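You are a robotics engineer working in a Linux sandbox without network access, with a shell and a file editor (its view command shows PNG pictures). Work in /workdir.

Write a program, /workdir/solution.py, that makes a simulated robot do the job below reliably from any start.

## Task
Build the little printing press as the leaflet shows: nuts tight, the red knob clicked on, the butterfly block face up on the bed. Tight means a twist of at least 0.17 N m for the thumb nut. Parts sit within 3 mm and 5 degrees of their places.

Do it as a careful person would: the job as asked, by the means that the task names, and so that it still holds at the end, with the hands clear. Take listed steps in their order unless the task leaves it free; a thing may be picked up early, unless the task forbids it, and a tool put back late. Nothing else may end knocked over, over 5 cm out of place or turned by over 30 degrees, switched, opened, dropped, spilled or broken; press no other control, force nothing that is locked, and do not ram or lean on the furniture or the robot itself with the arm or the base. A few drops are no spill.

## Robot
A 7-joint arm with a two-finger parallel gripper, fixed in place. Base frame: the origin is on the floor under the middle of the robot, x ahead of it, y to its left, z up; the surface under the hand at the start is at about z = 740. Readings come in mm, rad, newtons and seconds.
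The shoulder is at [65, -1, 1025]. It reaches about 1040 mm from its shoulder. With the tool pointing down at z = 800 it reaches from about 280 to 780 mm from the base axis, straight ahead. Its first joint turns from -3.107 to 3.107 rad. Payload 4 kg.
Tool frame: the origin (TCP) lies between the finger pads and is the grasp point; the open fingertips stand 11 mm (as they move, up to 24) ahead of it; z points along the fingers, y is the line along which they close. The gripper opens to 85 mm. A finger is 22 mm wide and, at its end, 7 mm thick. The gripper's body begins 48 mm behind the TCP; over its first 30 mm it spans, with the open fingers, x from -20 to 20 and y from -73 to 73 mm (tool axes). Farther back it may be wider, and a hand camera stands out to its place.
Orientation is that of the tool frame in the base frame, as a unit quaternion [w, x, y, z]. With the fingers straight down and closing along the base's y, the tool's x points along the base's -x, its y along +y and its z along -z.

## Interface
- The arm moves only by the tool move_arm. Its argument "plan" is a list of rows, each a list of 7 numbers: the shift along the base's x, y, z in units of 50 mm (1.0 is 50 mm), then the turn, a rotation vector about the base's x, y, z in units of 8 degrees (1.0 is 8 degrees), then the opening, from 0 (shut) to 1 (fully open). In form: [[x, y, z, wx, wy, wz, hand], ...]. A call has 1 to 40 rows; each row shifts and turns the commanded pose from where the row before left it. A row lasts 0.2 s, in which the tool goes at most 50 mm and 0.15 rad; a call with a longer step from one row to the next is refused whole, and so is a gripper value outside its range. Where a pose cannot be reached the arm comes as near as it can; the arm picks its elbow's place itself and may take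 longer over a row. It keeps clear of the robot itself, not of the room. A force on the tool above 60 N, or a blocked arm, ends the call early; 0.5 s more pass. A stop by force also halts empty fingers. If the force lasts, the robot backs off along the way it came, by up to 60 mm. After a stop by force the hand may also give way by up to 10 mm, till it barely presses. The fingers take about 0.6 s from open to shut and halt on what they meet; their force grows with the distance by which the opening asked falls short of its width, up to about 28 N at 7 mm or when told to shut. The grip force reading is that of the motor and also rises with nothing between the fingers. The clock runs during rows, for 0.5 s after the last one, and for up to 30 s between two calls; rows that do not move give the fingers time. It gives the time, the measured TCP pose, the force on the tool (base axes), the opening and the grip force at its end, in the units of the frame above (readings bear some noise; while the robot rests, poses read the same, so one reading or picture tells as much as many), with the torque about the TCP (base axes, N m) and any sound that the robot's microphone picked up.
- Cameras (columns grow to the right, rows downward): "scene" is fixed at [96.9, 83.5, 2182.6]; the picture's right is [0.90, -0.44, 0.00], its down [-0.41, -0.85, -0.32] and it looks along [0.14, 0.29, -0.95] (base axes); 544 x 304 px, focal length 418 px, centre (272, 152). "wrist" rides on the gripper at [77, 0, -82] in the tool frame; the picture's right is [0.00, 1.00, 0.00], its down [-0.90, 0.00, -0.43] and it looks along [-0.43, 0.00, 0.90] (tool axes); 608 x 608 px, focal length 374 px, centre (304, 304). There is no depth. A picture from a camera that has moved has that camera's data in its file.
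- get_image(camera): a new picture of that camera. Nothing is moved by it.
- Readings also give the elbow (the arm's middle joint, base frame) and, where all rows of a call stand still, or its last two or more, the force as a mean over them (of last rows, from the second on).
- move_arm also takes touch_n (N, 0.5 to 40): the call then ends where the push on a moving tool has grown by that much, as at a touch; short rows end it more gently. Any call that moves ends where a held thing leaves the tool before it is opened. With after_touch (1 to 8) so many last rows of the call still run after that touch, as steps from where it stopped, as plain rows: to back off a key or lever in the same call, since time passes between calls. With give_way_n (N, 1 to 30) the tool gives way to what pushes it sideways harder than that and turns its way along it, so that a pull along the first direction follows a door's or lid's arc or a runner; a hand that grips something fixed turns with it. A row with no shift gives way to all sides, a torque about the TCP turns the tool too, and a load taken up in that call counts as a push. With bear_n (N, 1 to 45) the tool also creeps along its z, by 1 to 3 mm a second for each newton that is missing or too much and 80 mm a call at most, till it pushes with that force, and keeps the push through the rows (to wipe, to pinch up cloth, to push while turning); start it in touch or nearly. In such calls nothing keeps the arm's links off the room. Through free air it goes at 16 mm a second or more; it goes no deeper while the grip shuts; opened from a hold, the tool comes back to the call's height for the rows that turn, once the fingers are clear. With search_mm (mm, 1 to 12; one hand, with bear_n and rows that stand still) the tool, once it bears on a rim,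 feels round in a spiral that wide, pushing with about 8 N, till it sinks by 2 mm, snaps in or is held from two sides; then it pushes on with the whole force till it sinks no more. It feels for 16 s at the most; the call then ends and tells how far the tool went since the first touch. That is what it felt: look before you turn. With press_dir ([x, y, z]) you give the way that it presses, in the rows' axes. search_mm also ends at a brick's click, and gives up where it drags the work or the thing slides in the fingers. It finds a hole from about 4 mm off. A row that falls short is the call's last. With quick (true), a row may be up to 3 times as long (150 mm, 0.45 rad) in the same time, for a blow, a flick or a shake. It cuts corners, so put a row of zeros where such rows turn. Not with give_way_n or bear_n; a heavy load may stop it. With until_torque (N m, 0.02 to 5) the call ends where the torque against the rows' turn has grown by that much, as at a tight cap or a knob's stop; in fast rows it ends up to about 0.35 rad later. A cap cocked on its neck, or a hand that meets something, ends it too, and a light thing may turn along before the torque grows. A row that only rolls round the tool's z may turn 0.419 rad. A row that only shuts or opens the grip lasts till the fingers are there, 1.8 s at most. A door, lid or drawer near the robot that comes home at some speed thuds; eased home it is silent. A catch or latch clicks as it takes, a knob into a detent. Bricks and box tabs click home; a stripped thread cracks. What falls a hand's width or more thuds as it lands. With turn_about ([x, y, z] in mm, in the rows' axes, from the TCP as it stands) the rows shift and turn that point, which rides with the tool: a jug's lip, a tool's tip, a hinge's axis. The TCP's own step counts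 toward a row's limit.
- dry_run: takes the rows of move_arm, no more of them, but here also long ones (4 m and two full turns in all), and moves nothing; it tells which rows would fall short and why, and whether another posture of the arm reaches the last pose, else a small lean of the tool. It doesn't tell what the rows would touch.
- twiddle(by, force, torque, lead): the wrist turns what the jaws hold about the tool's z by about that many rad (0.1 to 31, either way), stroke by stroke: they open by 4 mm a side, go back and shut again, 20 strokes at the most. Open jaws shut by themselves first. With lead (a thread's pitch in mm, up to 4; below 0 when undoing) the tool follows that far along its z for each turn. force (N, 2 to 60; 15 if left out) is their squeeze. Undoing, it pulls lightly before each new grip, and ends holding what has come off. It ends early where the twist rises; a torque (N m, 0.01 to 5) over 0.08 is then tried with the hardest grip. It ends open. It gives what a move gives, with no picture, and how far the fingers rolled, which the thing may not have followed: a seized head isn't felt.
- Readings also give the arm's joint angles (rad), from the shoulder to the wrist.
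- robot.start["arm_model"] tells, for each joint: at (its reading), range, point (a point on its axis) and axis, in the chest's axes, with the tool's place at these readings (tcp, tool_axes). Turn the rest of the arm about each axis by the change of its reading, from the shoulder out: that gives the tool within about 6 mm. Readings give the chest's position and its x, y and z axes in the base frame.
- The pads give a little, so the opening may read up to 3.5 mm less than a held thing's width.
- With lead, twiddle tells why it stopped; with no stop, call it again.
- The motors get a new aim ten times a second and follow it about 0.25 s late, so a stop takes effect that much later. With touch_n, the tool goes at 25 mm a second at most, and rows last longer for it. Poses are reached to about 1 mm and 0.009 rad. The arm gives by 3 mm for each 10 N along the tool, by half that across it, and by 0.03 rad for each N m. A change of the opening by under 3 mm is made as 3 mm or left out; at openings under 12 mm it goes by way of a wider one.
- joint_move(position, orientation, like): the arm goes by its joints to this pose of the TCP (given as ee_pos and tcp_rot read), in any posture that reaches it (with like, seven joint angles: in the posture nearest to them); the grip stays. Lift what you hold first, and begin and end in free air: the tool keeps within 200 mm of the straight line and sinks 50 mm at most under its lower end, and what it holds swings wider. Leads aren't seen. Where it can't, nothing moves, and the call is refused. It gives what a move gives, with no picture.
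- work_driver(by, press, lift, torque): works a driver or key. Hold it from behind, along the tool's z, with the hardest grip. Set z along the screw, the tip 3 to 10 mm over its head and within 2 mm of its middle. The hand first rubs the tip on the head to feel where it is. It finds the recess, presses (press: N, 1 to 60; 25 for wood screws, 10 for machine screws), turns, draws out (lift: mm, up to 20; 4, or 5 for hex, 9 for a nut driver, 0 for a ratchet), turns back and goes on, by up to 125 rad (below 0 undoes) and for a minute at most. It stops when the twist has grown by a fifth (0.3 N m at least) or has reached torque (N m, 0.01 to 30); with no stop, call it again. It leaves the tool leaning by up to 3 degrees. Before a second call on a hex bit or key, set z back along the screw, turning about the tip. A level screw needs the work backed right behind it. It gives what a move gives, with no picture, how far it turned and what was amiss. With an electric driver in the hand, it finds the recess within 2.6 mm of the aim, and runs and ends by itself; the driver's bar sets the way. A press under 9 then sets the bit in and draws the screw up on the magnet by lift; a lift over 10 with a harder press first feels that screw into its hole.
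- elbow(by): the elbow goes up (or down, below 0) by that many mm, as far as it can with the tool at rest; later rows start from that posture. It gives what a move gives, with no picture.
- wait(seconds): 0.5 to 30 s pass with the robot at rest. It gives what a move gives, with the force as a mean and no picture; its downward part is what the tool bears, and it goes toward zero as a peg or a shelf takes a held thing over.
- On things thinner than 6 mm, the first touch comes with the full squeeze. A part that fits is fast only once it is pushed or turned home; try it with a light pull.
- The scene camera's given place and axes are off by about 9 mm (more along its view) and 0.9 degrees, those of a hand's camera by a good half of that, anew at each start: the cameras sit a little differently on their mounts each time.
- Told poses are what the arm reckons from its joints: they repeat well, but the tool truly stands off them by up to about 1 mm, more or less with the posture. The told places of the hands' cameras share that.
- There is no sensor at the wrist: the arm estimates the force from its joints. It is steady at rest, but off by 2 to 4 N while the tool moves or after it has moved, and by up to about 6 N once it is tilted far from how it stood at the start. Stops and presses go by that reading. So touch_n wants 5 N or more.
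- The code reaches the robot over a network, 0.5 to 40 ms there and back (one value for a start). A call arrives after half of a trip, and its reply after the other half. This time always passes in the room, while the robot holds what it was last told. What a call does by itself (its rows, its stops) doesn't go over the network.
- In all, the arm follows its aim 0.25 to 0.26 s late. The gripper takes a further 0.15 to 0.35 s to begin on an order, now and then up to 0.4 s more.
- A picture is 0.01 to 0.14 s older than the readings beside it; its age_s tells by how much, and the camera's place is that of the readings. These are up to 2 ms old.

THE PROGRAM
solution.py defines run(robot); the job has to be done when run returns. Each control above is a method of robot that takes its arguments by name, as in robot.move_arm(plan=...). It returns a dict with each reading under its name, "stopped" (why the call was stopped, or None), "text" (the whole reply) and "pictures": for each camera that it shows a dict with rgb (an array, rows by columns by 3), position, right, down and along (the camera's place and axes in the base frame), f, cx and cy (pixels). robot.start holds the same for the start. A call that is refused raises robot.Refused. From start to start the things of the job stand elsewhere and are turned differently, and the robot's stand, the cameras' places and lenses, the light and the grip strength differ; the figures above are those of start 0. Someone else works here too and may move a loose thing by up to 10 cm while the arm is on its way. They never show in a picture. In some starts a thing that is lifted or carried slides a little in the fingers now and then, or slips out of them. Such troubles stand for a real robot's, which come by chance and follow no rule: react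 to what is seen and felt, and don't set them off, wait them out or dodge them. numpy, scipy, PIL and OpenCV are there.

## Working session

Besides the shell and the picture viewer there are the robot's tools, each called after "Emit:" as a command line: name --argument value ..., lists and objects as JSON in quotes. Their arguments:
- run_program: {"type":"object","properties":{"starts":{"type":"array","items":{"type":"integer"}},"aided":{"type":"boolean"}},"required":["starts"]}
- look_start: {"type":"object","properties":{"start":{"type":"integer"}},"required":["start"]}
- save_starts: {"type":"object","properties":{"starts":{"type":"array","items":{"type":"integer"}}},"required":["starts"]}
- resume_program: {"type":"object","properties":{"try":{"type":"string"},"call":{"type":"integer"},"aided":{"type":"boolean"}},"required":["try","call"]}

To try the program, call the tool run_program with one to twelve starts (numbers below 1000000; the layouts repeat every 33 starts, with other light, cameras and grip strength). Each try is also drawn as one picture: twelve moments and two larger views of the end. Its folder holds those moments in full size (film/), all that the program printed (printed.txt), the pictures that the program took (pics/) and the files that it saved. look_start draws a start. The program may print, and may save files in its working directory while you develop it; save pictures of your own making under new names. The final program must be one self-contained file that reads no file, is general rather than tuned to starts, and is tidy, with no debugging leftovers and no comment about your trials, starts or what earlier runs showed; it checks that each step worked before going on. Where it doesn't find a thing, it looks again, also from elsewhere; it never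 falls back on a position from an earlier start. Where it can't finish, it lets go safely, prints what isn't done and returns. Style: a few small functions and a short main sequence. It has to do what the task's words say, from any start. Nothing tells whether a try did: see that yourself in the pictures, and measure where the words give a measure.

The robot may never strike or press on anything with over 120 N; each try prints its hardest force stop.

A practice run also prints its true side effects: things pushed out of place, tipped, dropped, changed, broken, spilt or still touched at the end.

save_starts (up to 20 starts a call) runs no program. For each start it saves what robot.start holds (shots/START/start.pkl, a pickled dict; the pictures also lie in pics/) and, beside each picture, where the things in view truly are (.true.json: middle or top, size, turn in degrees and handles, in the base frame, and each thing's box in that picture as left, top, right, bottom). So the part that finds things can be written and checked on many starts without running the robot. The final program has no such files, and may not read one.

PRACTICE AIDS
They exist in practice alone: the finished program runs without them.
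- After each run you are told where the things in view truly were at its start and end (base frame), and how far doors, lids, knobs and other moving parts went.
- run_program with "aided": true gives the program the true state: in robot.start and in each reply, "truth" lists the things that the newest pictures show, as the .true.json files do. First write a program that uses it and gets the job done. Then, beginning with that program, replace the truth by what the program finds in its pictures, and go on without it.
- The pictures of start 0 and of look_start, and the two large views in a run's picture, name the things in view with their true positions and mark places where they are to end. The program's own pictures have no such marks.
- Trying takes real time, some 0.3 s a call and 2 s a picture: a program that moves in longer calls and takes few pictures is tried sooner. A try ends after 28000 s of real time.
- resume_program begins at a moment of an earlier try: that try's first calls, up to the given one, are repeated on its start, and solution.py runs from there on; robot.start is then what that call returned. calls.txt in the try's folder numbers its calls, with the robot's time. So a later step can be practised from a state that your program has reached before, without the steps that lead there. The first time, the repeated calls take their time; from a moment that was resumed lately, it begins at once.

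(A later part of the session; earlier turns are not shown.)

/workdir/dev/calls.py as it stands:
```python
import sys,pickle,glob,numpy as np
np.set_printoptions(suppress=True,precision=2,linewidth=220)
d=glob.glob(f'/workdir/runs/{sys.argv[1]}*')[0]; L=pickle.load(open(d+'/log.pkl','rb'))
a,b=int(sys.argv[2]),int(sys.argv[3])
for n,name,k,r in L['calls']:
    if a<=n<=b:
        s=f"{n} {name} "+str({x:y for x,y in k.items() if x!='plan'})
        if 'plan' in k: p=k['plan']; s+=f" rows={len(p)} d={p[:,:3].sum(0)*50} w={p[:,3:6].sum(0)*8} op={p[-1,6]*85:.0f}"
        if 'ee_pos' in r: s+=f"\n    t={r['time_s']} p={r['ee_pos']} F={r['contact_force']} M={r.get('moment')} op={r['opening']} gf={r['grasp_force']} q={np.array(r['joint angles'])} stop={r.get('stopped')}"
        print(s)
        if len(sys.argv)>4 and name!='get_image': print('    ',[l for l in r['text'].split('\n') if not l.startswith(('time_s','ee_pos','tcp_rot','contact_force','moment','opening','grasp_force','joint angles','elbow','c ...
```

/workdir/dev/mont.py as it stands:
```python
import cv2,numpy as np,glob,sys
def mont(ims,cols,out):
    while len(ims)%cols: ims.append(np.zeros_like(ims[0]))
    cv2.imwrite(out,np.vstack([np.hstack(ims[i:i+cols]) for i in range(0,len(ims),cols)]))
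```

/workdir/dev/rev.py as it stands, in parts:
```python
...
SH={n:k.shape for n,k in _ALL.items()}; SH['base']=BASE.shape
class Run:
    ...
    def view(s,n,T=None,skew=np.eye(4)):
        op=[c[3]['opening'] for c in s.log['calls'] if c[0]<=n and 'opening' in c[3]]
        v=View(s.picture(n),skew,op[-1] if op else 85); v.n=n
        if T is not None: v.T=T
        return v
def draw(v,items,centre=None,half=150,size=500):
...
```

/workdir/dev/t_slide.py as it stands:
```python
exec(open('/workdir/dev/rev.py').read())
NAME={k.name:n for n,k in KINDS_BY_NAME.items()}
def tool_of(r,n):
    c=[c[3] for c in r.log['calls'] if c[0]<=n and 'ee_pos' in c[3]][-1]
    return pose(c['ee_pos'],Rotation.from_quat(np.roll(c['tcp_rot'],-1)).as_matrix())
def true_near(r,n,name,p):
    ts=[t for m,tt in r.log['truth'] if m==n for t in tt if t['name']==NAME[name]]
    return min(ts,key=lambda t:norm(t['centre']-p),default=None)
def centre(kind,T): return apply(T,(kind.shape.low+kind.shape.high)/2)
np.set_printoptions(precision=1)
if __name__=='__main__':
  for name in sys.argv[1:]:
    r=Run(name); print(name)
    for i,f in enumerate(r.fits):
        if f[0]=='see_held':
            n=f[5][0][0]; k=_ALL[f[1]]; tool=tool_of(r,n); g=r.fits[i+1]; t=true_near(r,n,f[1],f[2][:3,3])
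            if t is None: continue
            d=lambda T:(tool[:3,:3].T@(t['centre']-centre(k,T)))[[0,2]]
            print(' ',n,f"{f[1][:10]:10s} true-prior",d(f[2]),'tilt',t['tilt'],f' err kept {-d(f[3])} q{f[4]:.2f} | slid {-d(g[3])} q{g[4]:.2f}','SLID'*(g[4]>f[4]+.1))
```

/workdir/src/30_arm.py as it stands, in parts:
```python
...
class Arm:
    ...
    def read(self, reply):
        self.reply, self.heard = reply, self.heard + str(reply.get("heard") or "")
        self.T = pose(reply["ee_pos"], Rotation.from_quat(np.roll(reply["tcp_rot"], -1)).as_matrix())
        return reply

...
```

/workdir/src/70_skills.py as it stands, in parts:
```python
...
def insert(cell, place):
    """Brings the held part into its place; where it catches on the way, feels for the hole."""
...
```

```bash
cd /workdir && python dev/end.py 024_start{198,206,210,213,216,219,221,223,225,227} | grep "bed y"; grep -h "END bed\|insert bed 0" runs/024_*/notes.txt | cut -c1-70; awk '$1>=510 && $1<=600' runs/024_start223/notes.txt | cut -c1-120;  grep -h "insert knob 0" runs/024_*/notes.txt | cut -c1-100; OMP_NUM_THREADS=1 python dev/t_slide.py 024_start{206,210,213,221,223,225,227} | grep -E "knob|^0| bed" | cut -c1-110
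```

```text
024_start198 bed y [(116, 0.9), (139, 0.0), (163, 0.4), (164, 1.3), (375, 0.9)]
024_start206 bed y [(120, 1.0), (122, -3.0)]
024_start210 bed y [(115, -0.7), (349, -1.4)]
024_start213 bed y [(138, 0.0), (139, 0.7), (513, 1.4)]
024_start216 bed y [(186, 0.0), (187, 0.7), (327, 0.0), (377, -0.7)]
024_start219 bed y [(114, 0.0), (115, 0.8)]
024_start221 bed y [(116, 1.4), (118, -3.5), (120, -2.8), (278, -3.5)]
024_start223 bed y [(148, -1.0), (150, 3.0), (152, 2.0)]
024_start225 bed y [(168, 0.0)]
024_start227 bed y [(178, -0.6), (330, 0.0), (402, -0.6), (430, -1.1), (456, -0.6), (514, -1.1), (549, -0.6), (553, -1.1)]
117 t250 insert bed 0 [-0.1 -0.   0.1  0.1 -0.1 -0.1] [0.1, 0.1, 0.6] 
121 t270 insert bed 0 [0.  0.2 2.5 0.2 0.1 0.1] [-1.1, 0.7, 0.2] 
533 t1626 END bed [-0.3 -3.3 -0.6  0.2  0.5  0.6] 0.88
116 t251 insert bed 0 [-0.2 -0.1 -0.   0.  -0.   0.2] [-0.3, 0.0, 0.5]
478 t1662 END bed [-0.2 -0.5  0.2 -0.2 -0.   0.1] 0.81
139 t314 insert bed 0 [-0.   0.  -0.2  0.2  0.1  0.2] [0.5, 0.4, -1.4]
577 t1663 END bed [-0.8  0.7  0.7  0.4 -0.2  0.1] 0.79
187 t374 insert bed 0 [-0.5  0.6 -0.1  0.  -0.1  0.1] [-1.8, -0.9, 0.8
115 t246 insert bed 0 [-0.9 -0.1  0.6 -0.3  0.1 -0.1] [-2.9, -3.0, 3.2
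117 t253 insert bed 0 [ 0.1  0.4  2.9  0.3 -0.  -0.1] [-0.4, -1.6, 5.3
679 t1813 END bed [ 0.  -3.4  0.1  0.3 -0.9 -0.6] 0.78
149 t303 insert bed 0 [ 0.1  0.4  3.7  0.  -0.1 -0. ] [-0.1, 0.8, -2.3
632 t2084 END bed [-0.1 -2.1 -0.2  0.2  0.9  0.5] 0.86
169 t353 insert bed 0 [-0.2  0.   0.7 -0.1  0.1 -0.1] [-1.1, -1.4, 0.2
591 t1919 END bed [ 0.2 -0.2  1.1  0.1  0.4 -0.1] 0.72
179 t358 insert bed 0 [ 0.5  0.4 -0.   0.  -0.   0. ] [-0.1, 1.2, 1.7]
618 t1880 END bed [ 0.5  0.8 -0.1  0.3  1.  -0. ] 0.86
512 t1839 stub 0.68 [-1.8  0.4  0.9 -0.  -0.   0. ]
519 t1851 examine knob knob 0.62 82 [ 0.1 -0.1  0.3] 1
523 t1857 last look 0.58 [ 0.4 -0.6 -0.  -0.   0.  -1.9]
531 t1871 held SLID 0.63 [-0.4 -0.  -0. ] 0.76 [ 0.5 -1.1 -1.7]
531 t1871 base 0.58 [-1.5 -0.1 -0.1]
533 t1874 insert knob 0 [11.4 -0.   0.8  0.2 -0.2  0.1] [2.6, 2.1, 0.6] 
535 t1892 insert knob 1 [10.6 -0.7 -3.  -0.4 -0.9 -0.1] [2.7, 2.0, 2.2] 
537 t1911 insert knob 2 [10.   2.2  1.8  3.  -0.6 -0.4] [3.0, 1.4, 0.5] 
539 t1929 insert knob 3 [ 9.6  2.4 -1.6  2.5 -0.7  0. ] [4.8, 2.8, 2.5] 
541 t1947 insert knob 4 [ 9.   3.4 -3.8  2.5 -0.9  0.1] [1.3, 2.6, 1.7] 
542 t1948 TROUBLE knob the knob doesn't go into its place
546 t1956 held SLID 0.57 [-0.2  0.   0. ] 0.78 [-0.2  0.5 -2.1]
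571 t1990 found 15
575 t1999 stub 0.7 [-1.9 -0.4  0.6 -0.  -0.  -0. ]
582 t2011 examine knob knob 0.76 144 [-0.2  0.1  0.6] 0
586 t2018 last look 0.58 [ 0.6  0.4 -0.   0.  -0.  -0.7]
594 t2031 held  0.60 [-0.1 -0.   0. ] 0.66 [-0.4  0.3  1.2]
594 t2031 base 0.61 [-1.5 -0.1 -0.1]
596 t2034 insert knob 0 [ 1.3  0.7 -0.3 -0.2 -0.3 -0.2] [4.8, 1.6, 0.2] snap
597 t2035 pull 1.3 [3.3, 1.8, 0.3] snap
600 t2038 base 0.52 [-0.   0.1 -0.1]
600 t2038 SEATED knob [-0.7  0.6  0.3 -0.  -0.9  0.4] 0.61 1.0
432 t1429 insert knob 0 [ 8.3  0.3  1.1  0.  -0.4  0.1] [0.5, 3.5, 2.8] 
496 t1576 insert knob 0 [-0.8 -0.4  0.2  0.1  0.1 -0.2] [2.0, 2.3, -1.9] 
441 t1607 insert knob 0 [ 0.1 -0.3  0.7  0.1 -0.2  0.1] [-3.4, 1.3, 4.6] 
510 t1541 insert knob 0 [11.4 -0.1  0.  -0.1 -0.1  0.1] [1.2, -2.1, -0.3] 
642 t1760 insert knob 0 [-0.  -0.8 -0.2 -0.3 -0.2 -0.1] [-0.3, -3.5, -2.2] 
533 t1874 insert knob 0 [11.4 -0.   0.8  0.2 -0.2  0.1] [2.6, 2.1, 0.6] 
596 t2034 insert knob 0 [ 1.3  0.7 -0.3 -0.2 -0.3 -0.2] [4.8, 1.6, 0.2] snap
517 t1804 insert knob 0 [-0.3  0.2  0.9  0.  -0.  -0.1] [2.3, -1.3, 0.9] 
582 t1831 insert knob 0 [-0.  -1.2 -0.2  0.  -0.3  0.3] [2.6, 2.6, -1.6] snap
024_start206
  119 bed        true-prior [-0.9 -0.2] tilt 0  err kept [0.4 0.2] q0.82 | slid [ 0.5 -0.2] q0.85 
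  430 knob       true-prior [ 4.7 -2.2] tilt 90  err kept [-5.7  2.2] q0.67 | slid [-5.3  1.7] q0.79 SLID
  446 knob       true-prior [ 5.3 -1.4] tilt 92  err kept [-5.2  1.4] q0.78 | slid [-5.2  1.5] q0.82 
  494 knob       true-prior [ 0.6 -0.2] tilt 90  err kept [-0.7  0.2] q0.65 | slid [-1.5  1.3] q0.72 
024_start210
  114 bed        true-prior [ 1.3 -0.3] tilt 0  err kept [-1.   0.3] q0.80 | slid [-0.8 -0.1] q0.86 
  439 knob       true-prior [ 1.3 -0.1] tilt 90  err kept [-1.4  0.1] q0.59 | slid [-1.1 -0.1] q0.61 
024_start213
  117 bed        true-prior [ 0.7 -0.2] tilt 0  err kept [-0.9  0.2] q0.86 | slid [-1.   0.1] q0.87 
  137 bed        true-prior [1.4 0.2] tilt 0  err kept [-1.9 -0.2] q0.74 | slid [-2.1 -0.6] q0.81 
  508 knob       true-prior [ 1.5 -1.8] tilt 90  err kept [-2.2  1.8] q0.44 | slid [-2.3 -0.8] q0.60 SLID
024_start221
  115 bed        true-prior [-1.9  0.1] tilt 0  err kept [ 0.8 -0.1] q0.80 | slid [ 1.  -0.5] q0.84 
  640 knob       true-prior [ 1.5 -1.3] tilt 90  err kept [-2.6  1.3] q0.50 | slid [-2.8  0.4] q0.55 
024_start223
  147 bed        true-prior [-0.3  0.2] tilt 0  err kept [-0.1 -0.2] q0.86 | slid [-0.1 -0.3] q0.86 
  531 knob       true-prior [ 5.7 -2.3] tilt 90  err kept [-6.1  2.3] q0.63 | slid [-5.2  1.2] q0.76 SLID
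  546 knob       true-prior [ 5.2 -0.9] tilt 89  err kept [-5.5  0.9] q0.57 | slid [-5.4  1.3] q0.78 SLID
  594 knob       true-prior [ 1.6 -0.5] tilt 90  err kept [-1.7  0.5] q0.60 | slid [-2.   0.9] q0.66 
024_start225
  167 bed        true-prior [0.5 0. ] tilt 0  err kept [-1.3 -0. ] q0.66 | slid [-1. -1.] q0.76 SLID
  491 knob       true-prior [1.3 0.1] tilt 93  err kept [-1.1 -0.1] q0.37 | slid [-3.2  1.8] q0.60 SLID
  515 knob       true-prior [ 0.8 -0.7] tilt 90  err kept [-0.7  0.7] q0.43 | slid [ 0.9 -1.5] q0.65 SLID
024_start227
  177 bed        true-prior [ 0. -0.] tilt 0  err kept [-0.5  0. ] q0.82 | slid [-0.2 -0.4] q0.87 
  580 knob       true-prior [ 1.5 -0.3] tilt 90  err kept [-1.4  0.3] q0.60 | slid [-2.6  0.8] q0.61 
```

```bash
cd /workdir && cat > dev/v5.py <<'EOF'
exec(open('/workdir/dev/rev.py').read())
# v5.py half size cols RUN:n RUN:n ...
half,size,cols=map(int,sys.argv[1:4]); ims=[]; runs={}
for a in sys.argv[4:]:
    name,n=a.split(':'); n=int(n); r=runs.setdefault(name,None) or Run(name); runs[name]=r
    n=max(m for m in r.ns if m<=n)
    fs=[f for f in r.fits if any(m==n for m,_ in f[5])]
    if not fs: ims.append(draw(r.view(n),[],None,304,size)); continue
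    v=r.view(n,[T for m,T in fs[-1][5] if m==n][0]); best={}
    for f in fs:
        if f[1] in SH and (f[1] not in best or f[4]>best[f[1]][4]): best[f[1]]=f
    c=[f[3][:3,3] for f in best.values() if f[1]!='base']
    ims.append(draw(v,[(SH[f[1]],f[3]) for f in best.values()],c[0] if c and half<300 else None,half,size))
mont(ims,cols,'/workdir/pics/a.png')
EOF
OMP_NUM_THREADS=1 python dev/v5.py 150 450 3 024_start206:430 024_start206:446 024_start206:494 024_start206:411 024_start223:531 024_start213:508
```

```text
(no output)
```

View /workdir/pics/a.png

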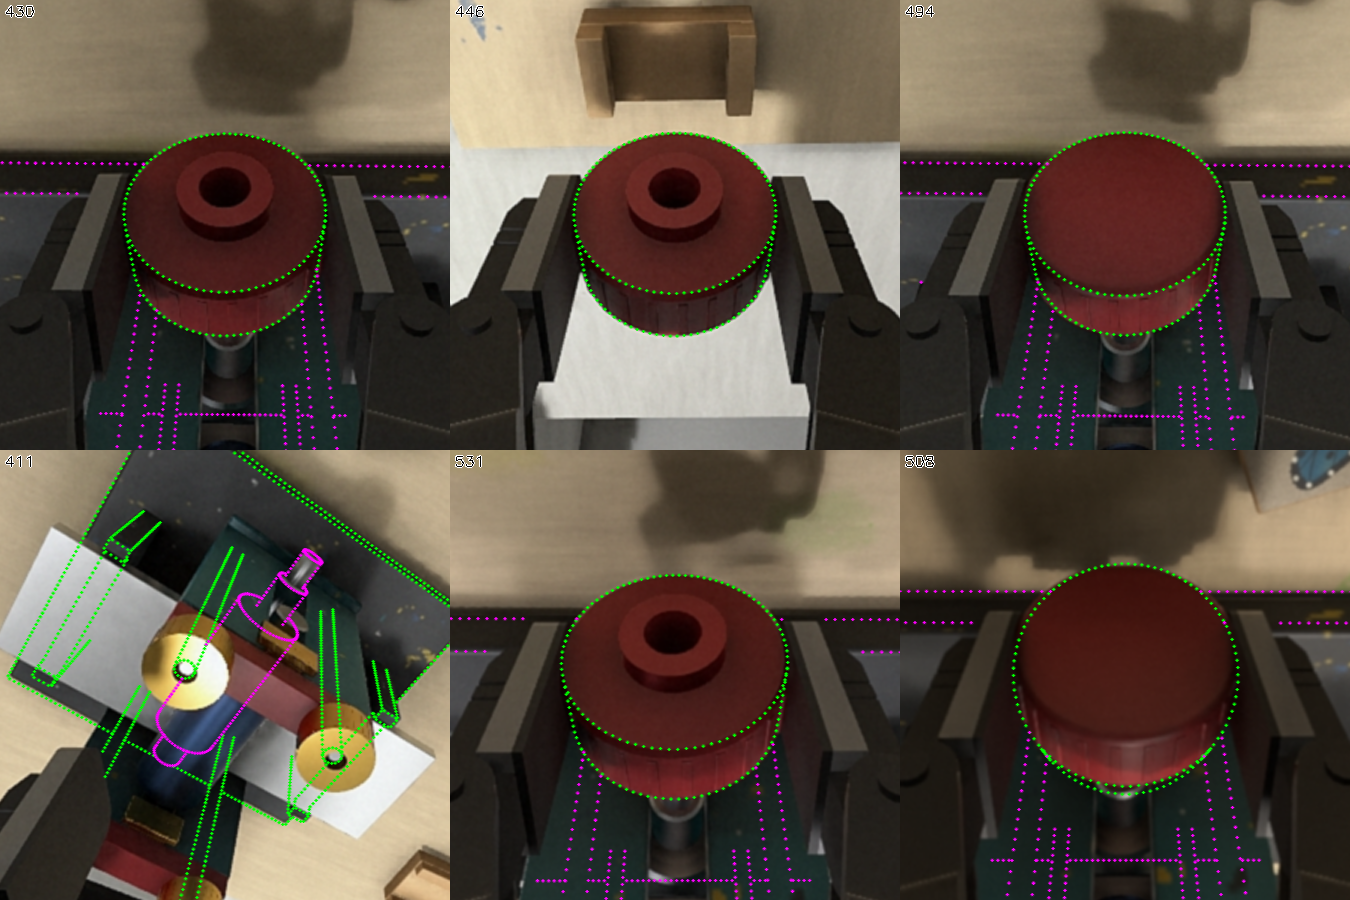

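```bash
cd /workdir
for s in 225 227; do grep -E "nut" -A0 runs/024_start$s/notes.txt | grep -E "insert|SEATED|END" | cut -c1-100;  grep twiddle runs/024_start$s/notes.txt | awk '{printf "%s:%s%s(%s) ",$1,$4,substr($5,1,1),$8}'; echo; done; awk '$1>=512 && $1<=552' runs/024_start216/notes.txt | cut -c1-120;  awk '$1>=470 && $1<=490' runs/024_start219/notes.txt | cut -c1-120; python dev/calls.py 024_start206 220 224 t | cut -c1-250 | tail -5
```

```text
362 t646 insert thumb nut 0 [-0.4 -0.   5.2  0.  -0.   0.1] [-1.9, 0.5, 1.1] 
373 t920 SEATED thumb nut [-0.  -0.  -0.1 -0.3 -0.1 -0.1] 0.43 0.1
393 t953 insert thumb nut 0 [-0.3  0.2  4.7  0.2  0.1 -0. ] [0.2, 0.1, -0.1] 
410 t1241 SEATED thumb nut [-0.   0.5  0.4 -1.2  0.1  0. ] 0.66 0.8
430 t1271 insert thumb nut 0 [ 0.1 -0.4  5.4 -0.1  0.1 -0. ] [-0.8, -1.4, 0.0] 
439 t1470 SEATED thumb nut [ 0.   0.3  0.5 -0.7  0.1 -0. ] 0.72 0.6
459 t1501 insert thumb nut 0 [-0.1 -0.5  5.6 -0.1  0.1  0. ] [-1.5, -0.7, -0.2] 
468 t1719 SEATED thumb nut [ 0.1  0.1  0.1  0.1 -0.3 -0. ] 0.53 0.2
591 t1919 END thumb nut [ 0.1 -0.1 -0.1 -0.9  0.4 -0. ] 0.66
591 t1919 END thumb nut [-0.1 -0.2 -0.5 -1.8  0.5 -0.1] 0.62
591 t1919 END thumb nut [-0.2 -0.2 -0.6 -1.5  0.4 -0.1] 0.58
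591 t1919 END thumb nut [-0.1 -0.1 -0.3  0.5  0.5 -0. ] 0.71
364:16.057F(899.6]) 366:16.406F(897.4]) 368:13.282F(897.8]) 370:7.016T(897.2]) 395:16.057F(902.4]) 397:16.232F(901.3]) 399:13.09F(900.5]) 401:6.213F(904.4]) 403:0.0F(904.4]) 405:0.0F(904.4]) 407:0.0F(904.3]) 432:16.057F(899.6]) 434:16.232F(897.4]) 436:7.453T(896.6]) 461:16.057F(898.1]) 463:16.232F(896.1]) 465:10.35T(895.6]) 
427 t747 insert thumb nut 0 [ 0.3 -0.4  5.6 -0.2  0.1  0.1] [-0.5, -0.2, 1.0] 
436 t926 SEATED thumb nut [ 0.1  0.   0.  -0.3 -0.3 -0.1] 0.82 0.1
456 t957 insert thumb nut 0 [0.8 0.4 9.7 0.1 0.1 0.3] [0.3, 0.4, 0.6] 
458 t966 insert thumb nut 1 [-0.5 -0.7  5.4 -0.1  0.4  0.3] [-0.5, 1.2, 1.1] 
467 t1139 SEATED thumb nut [0.2 0.1 0.4 0.1 0.2 0.1] 0.88 0.5
511 t1216 insert thumb nut 0 [ 0.5 -0.1 -0.1 -0.1  0.  -0.1] [-0.9, 1.0, 2.0] 
528 t1580 SEATED thumb nut [-0.3  0.3  0.2  0.3 -0.2  0.1] 0.82 0.5
548 t1614 insert thumb nut 0 [ 0.9  0.   5.4 -0.  -0.3  0.2] [0.3, 0.5, 1.3] 
557 t1787 SEATED thumb nut [ 0.1  0.2 -0.  -0.1 -0.3 -0. ] 0.84 0.3
618 t1880 END thumb nut [-0.2 -0.   0.2  0.2  0.7  0.1] 0.82
618 t1880 END thumb nut [0.1 0.1 0.2 0.1 0.8 0.1] 0.83
618 t1880 END thumb nut [-0.2  0.1  0.1  0.3  0.7 -0. ] 0.8
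618 t1880 END thumb nut [-0.4  0.2  0.2 -0.2  0.4 -0.1] 0.8
429:16.232F(898.5]) 431:16.406F(896.4]) 433:5.411T(895.2]) 460:16.057F(898.1]) 462:16.406F(895.6]) 464:5.411T(895.1]) 513:16.232F(895.3]) 515:16.406F(895.7]) 517:16.406F(897.4]) 519:16.406F(900.1]) 521:16.406F(903.3]) 523:0.0F(904.6]) 525:0.0F(904.7]) 550:16.057F(898.7]) 552:16.406F(897.7]) 554:5.411T(897.5]) 
512 t1420 twiddle 6.685 True [374.7, 495.5, 895.3] 
515 t1423 base 0.66 [ 0.2 -0.6  0. ]
515 t1423 SEATED thumb nut [-0.2 -0.2  0.4 -0.1  0.6 -0.1] 0.8 0.5
522 t1435 examine thumb nut thumb nut 0.63 48 [0.3 0.1 0.9] 89
522 t1435 TROUBLE thumb nut the thumb nut can't be taken
543 t1467 found 15
550 t1485 examine thumb nut thumb nut 0.64 51 [-0.1 -0.3  0.1] 90
550 t1485 TROUBLE thumb nut the thumb nut can't be taken
471 t1436 twiddle 16.406 False [434.0, 344.5, 895.4] 
473 t1470 twiddle 5.864 True [434.6, 345.4, 895.0] 
476 t1473 base 0.81 [0.1 0.1 0.1]
476 t1473 SEATED thumb nut [-0.4  0.   0.1 -0.3 -0.2  0.1] 0.71 0.4
481 t1488 stub 0.49 [-0.4  1.   1.  -0.  -0.   0. ]
488 t1498 examine knob knob 0.71 115 [-0.5  0.2  0.7] 0
488 t1498 TROUBLE knob the knob can't be taken
    t=442.8 p=[510.9, 308.4, 806.2] F=[0.9, 1.6, 0.9] M=[-0.13, 0.0, 0.1] op=78.0 gf=0.0 q=[ 0.4   1.32 -0.37  0.53  0.09  1.87 -0.49] stop=None
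     ["joints allow a turn about the tool's z of: [2.793, -3.665]"]
224 move_arm {} rows=3 d=[ -2.48  -1.69 117.64] w=[0. 0. 0.] op=78
    t=443.9 p=[510.1, 307.2, 904.9] F=[1.3, 2.1, 0.2] M=[-0.19, 0.12, 0.16] op=78.0 gf=0.0 q=[ 0.41  1.22 -0.37  0.43  0.06  2.06 -0.53] stop=None
     ['out of reach, approached as far as the arm can: row 3 (row 3: joint 6 at its end (1 is at the shoulder); short by 19.0 mm and 0.017 rad)', "joints allow a turn about the tool's z of: [2.618, -3.665]"]
```

```bash
cd /workdir && awk '$1>=470 && $1<=512' runs/024_start227/notes.txt | cut -c1-120; python dev/calls.py 024_start227 510 526 t | grep -v "^ *\[\"joints allow[^,]*,[^,]*\]$" | sed 's/q=\[.*\] stop/stop/; s/"joints allow[^"]*",//' | cut -c1-200 | awk '/twiddle/{p=3} /^51[01]/{p=2} p>0{print;p--}'; python dev/calls.py 024_start225 392 403 t | sed 's/q=\[.*\] stop/stop/; s/"joints allow[^"]*",//' | cut -c1-200 | awk '/twiddle/{p=3} p>0{print;p--}' | grep -v twiddle; OMP_NUM_THREADS=1 python dev/t_slide.py 024_start{225,227} | grep nut | cut -c1-110
```

```text
474 t1151 examine thumb nut thumb nut 0.72 74 [ 0.2 -0.1  0.8] 90
474 t1151 shift thumb nut 23 30 5 55
478 t1165 last look 0.87 [-0.3 -0.  -0.  -0.   0.  -0. ]
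486 t1179 held SLID 0.55 [-0.9  0.  -0. ] 0.85 [-3.1  2.  -2.9]
498 t1197 examine thumb nut thumb nut 0.78 110 [ 0.3 -3.8  1.2] 0
502 t1204 last look 0.77 [-0.1  0.   0.   0.   0.   0. ]
509 t1213 held  0.77 [ 0.3  0.  -0. ] 0.78 [-0.1  0.4 -0.3]
509 t1213 base 0.7 [0.  0.1 0. ]
511 t1216 insert thumb nut 0 [ 0.5 -0.1 -0.1 -0.1  0.  -0.1] [-0.9, 1.0, 2.0] 
510 move_arm {} rows=4 d=[ -0.15  -0.06 -14.98] w=[0.01 0.02 0.03] op=0
    t=1214.6 p=[279.7, 394.2, 910.0] F=[0.1, 0.2, -0.9] M=[0.01, 0.1, 0.11] op=22.9 gf=38.6 stop=None
511 move_arm {'touch_n': 7} rows=1 d=[  0.     0.   -15.52] w=[0. 0. 0.] op=0
    t=1215.7 p=[279.8, 394.9, 895.4] F=[-0.9, 1.0, 2.0] M=[-0.11, -0.09, 0.2] op=22.9 gf=38.8 stop=None
512 twiddle {'by': 31, 'lead': 1, 'torque': 0.3}
    t=1280.1 p=[279.1, 394.0, 895.1] F=[-0.2, -0.2, 0.3] M=[-0.17, 0.05, 0.26] op=34.8 gf=0.0 stop=None
     ['mean force: [-0.03, -0.01, 0.38]', 'fingers rolled: 16.232', 'strokes: 6']
514 twiddle {'by': 31, 'lead': 1, 'torque': 0.3}
    t=1350.8 p=[279.9, 393.9, 895.7] F=[0.5, -0.3, 1.6] M=[-0.01, 0.06, 0.14] op=34.8 gf=0.0 stop=None
     ['mean force: [0.44, -0.19, 1.48]', 'fingers rolled: 16.406', 'strokes: 6']
516 twiddle {'by': 31, 'lead': 1, 'torque': 0.3}
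    t=1421.5 p=[279.7, 394.9, 897.5] F=[-0.2, 0.1, 0.4] M=[0.02, 0.16, 0.25] op=34.3 gf=0.0 stop=None
     ['mean force: [-0.1, -0.01, 0.49]', 'fingers rolled: 16.406', 'strokes: 6']
518 twiddle {'by': 31, 'lead': 1, 'torque': 0.3}
    t=1492.5 p=[278.6, 394.1, 900.5] F=[-0.6, -0.1, -0.9] M=[-0.08, -0.07, 0.16] op=34.8 gf=0.1 stop=None
     ['mean force: [-0.65, 0.07, -0.81]', 'fingers rolled: 16.406', 'strokes: 6']
520 twiddle {'by': 31, 'lead': 1, 'torque': 0.3}
    t=1562.8 p=[279.4, 394.5, 903.1] F=[0.2, -0.1, 0.8] M=[-0.01, -0.1, 0.11] op=34.3 gf=0.0 stop=None
     ['mean force: [0.48, 0.1, 0.76]', 'fingers rolled: 16.406', 'strokes: 6']
522 twiddle {'by': 31, 'lead': 1, 'torque': 0.3}
    t=1571.3 p=[278.7, 394.1, 904.4] F=[0.4, -0.6, 1.2] M=[0.18, 0.2, 0.28] op=0.0 gf=31.4 stop=the jaws are shut, and hold nothing
     ['mean force: [0.39, -0.62, 1.95]', 'fingers rolled: 0.0', 'strokes: 0', 'stopped: the jaws are shut, and hold nothing']
524 twiddle {'by': 31, 'lead': 1, 'torque': 0.3}
    t=1575.2 p=[279.0, 394.5, 904.6] F=[-0.6, -0.1, 0.2] M=[0.01, -0.1, 0.11] op=0.0 gf=31.4 stop=the jaws are shut, and hold nothing
     ['mean force: [-0.61, -0.04, 0.26]', 'fingers rolled: 0.0', 'strokes: 0', 'stopped: the jaws are shut, and hold nothing']
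    t=1015.5 p=[590.6, 223.8, 902.9] F=[-0.6, -0.4, -0.1] M=[0.12, -0.07, 0.01] op=34.3 gf=0.0 stop=None
     ['mean force: [-0.75, -0.39, -0.24]', 'fingers rolled: 16.057', 'strokes: 6']
    t=1084.1 p=[591.7, 224.0, 901.3] F=[-1.2, -0.1, 0.6] M=[0.05, -0.18, 0.03] op=34.3 gf=0.1 stop=None
     ['mean force: [-1.04, -0.09, 0.45]', 'fingers rolled: 16.232', 'strokes: 6']
    t=1157.9 p=[591.6, 224.0, 900.7] F=[-0.2, -0.6, -1.7] M=[0.09, 0.01, 0.01] op=34.8 gf=0.1 stop=None
     ['mean force: [-0.17, -0.65, -1.71]', 'fingers rolled: 13.09', 'strokes: 7']
    t=1222.7 p=[591.8, 223.6, 904.3] F=[0.1, -0.7, -0.6] M=[0.17, -0.08, 0.15] op=0.0 gf=22.5 stop=the grip shut on nothing
     ['mean force: [0.27, -0.55, -0.4]', 'fingers rolled: 6.213', 'strokes: 6', 'stopped: the grip shut on nothing']
    t=1229.6 p=[592.0, 224.0, 904.3] F=[-0.3, -0.3, -1.0] M=[0.05, -0.14, 0.03] op=0.0 gf=22.8 stop=the jaws are shut, and hold nothing
     ['mean force: [-0.37, -0.22, -0.9]', 'fingers rolled: 0.0', 'strokes: 0', 'stopped: the jaws are shut, and hold nothing']
  360 thumb nut  true-prior [ 0.5 -0.4] tilt 0  err kept [-0.6  0.4] q0.72 | slid [-1.   0.9] q0.73 
  391 thumb nut  true-prior [0.1 1.6] tilt 0  err kept [ 0.9 -1.6] q0.64 | slid [-1.5  1.9] q0.74 SLID
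  428 thumb nut  true-prior [ 0.9 -0.3] tilt 0  err kept [-1.   0.3] q0.65 | slid [-1.7  1.2] q0.66 
  457 thumb nut  true-prior [ 0.2 -0.2] tilt 0  err kept [-0.   0.2] q0.79 | slid [-0.6  0.9] q0.80 
  425 thumb nut  true-prior [1.3 0.1] tilt 0  err kept [-0.1 -0.1] q0.78 | slid [-0.4  0.3] q0.78 
  454 thumb nut  true-prior [0.6 0. ] tilt 0  err kept [-1. -0.] q0.75 | slid [-0.3 -0.9] q0.76 
  486 thumb nut  true-prior [-3.  2.] tilt 147  err kept [ 2.1 -2. ] q0.55 | slid [-0.1  0. ] q0.85 SLID
  509 thumb nut  true-prior [0.6 0.1] tilt 180  err kept [-0.4 -0.1] q0.77 | slid [-0.7  0.3] q0.78 
  546 thumb nut  true-prior [0.6 0.2] tilt 0  err kept [-0.2 -0.2] q0.75 | slid [ 0.2 -0.8] q0.76 
```

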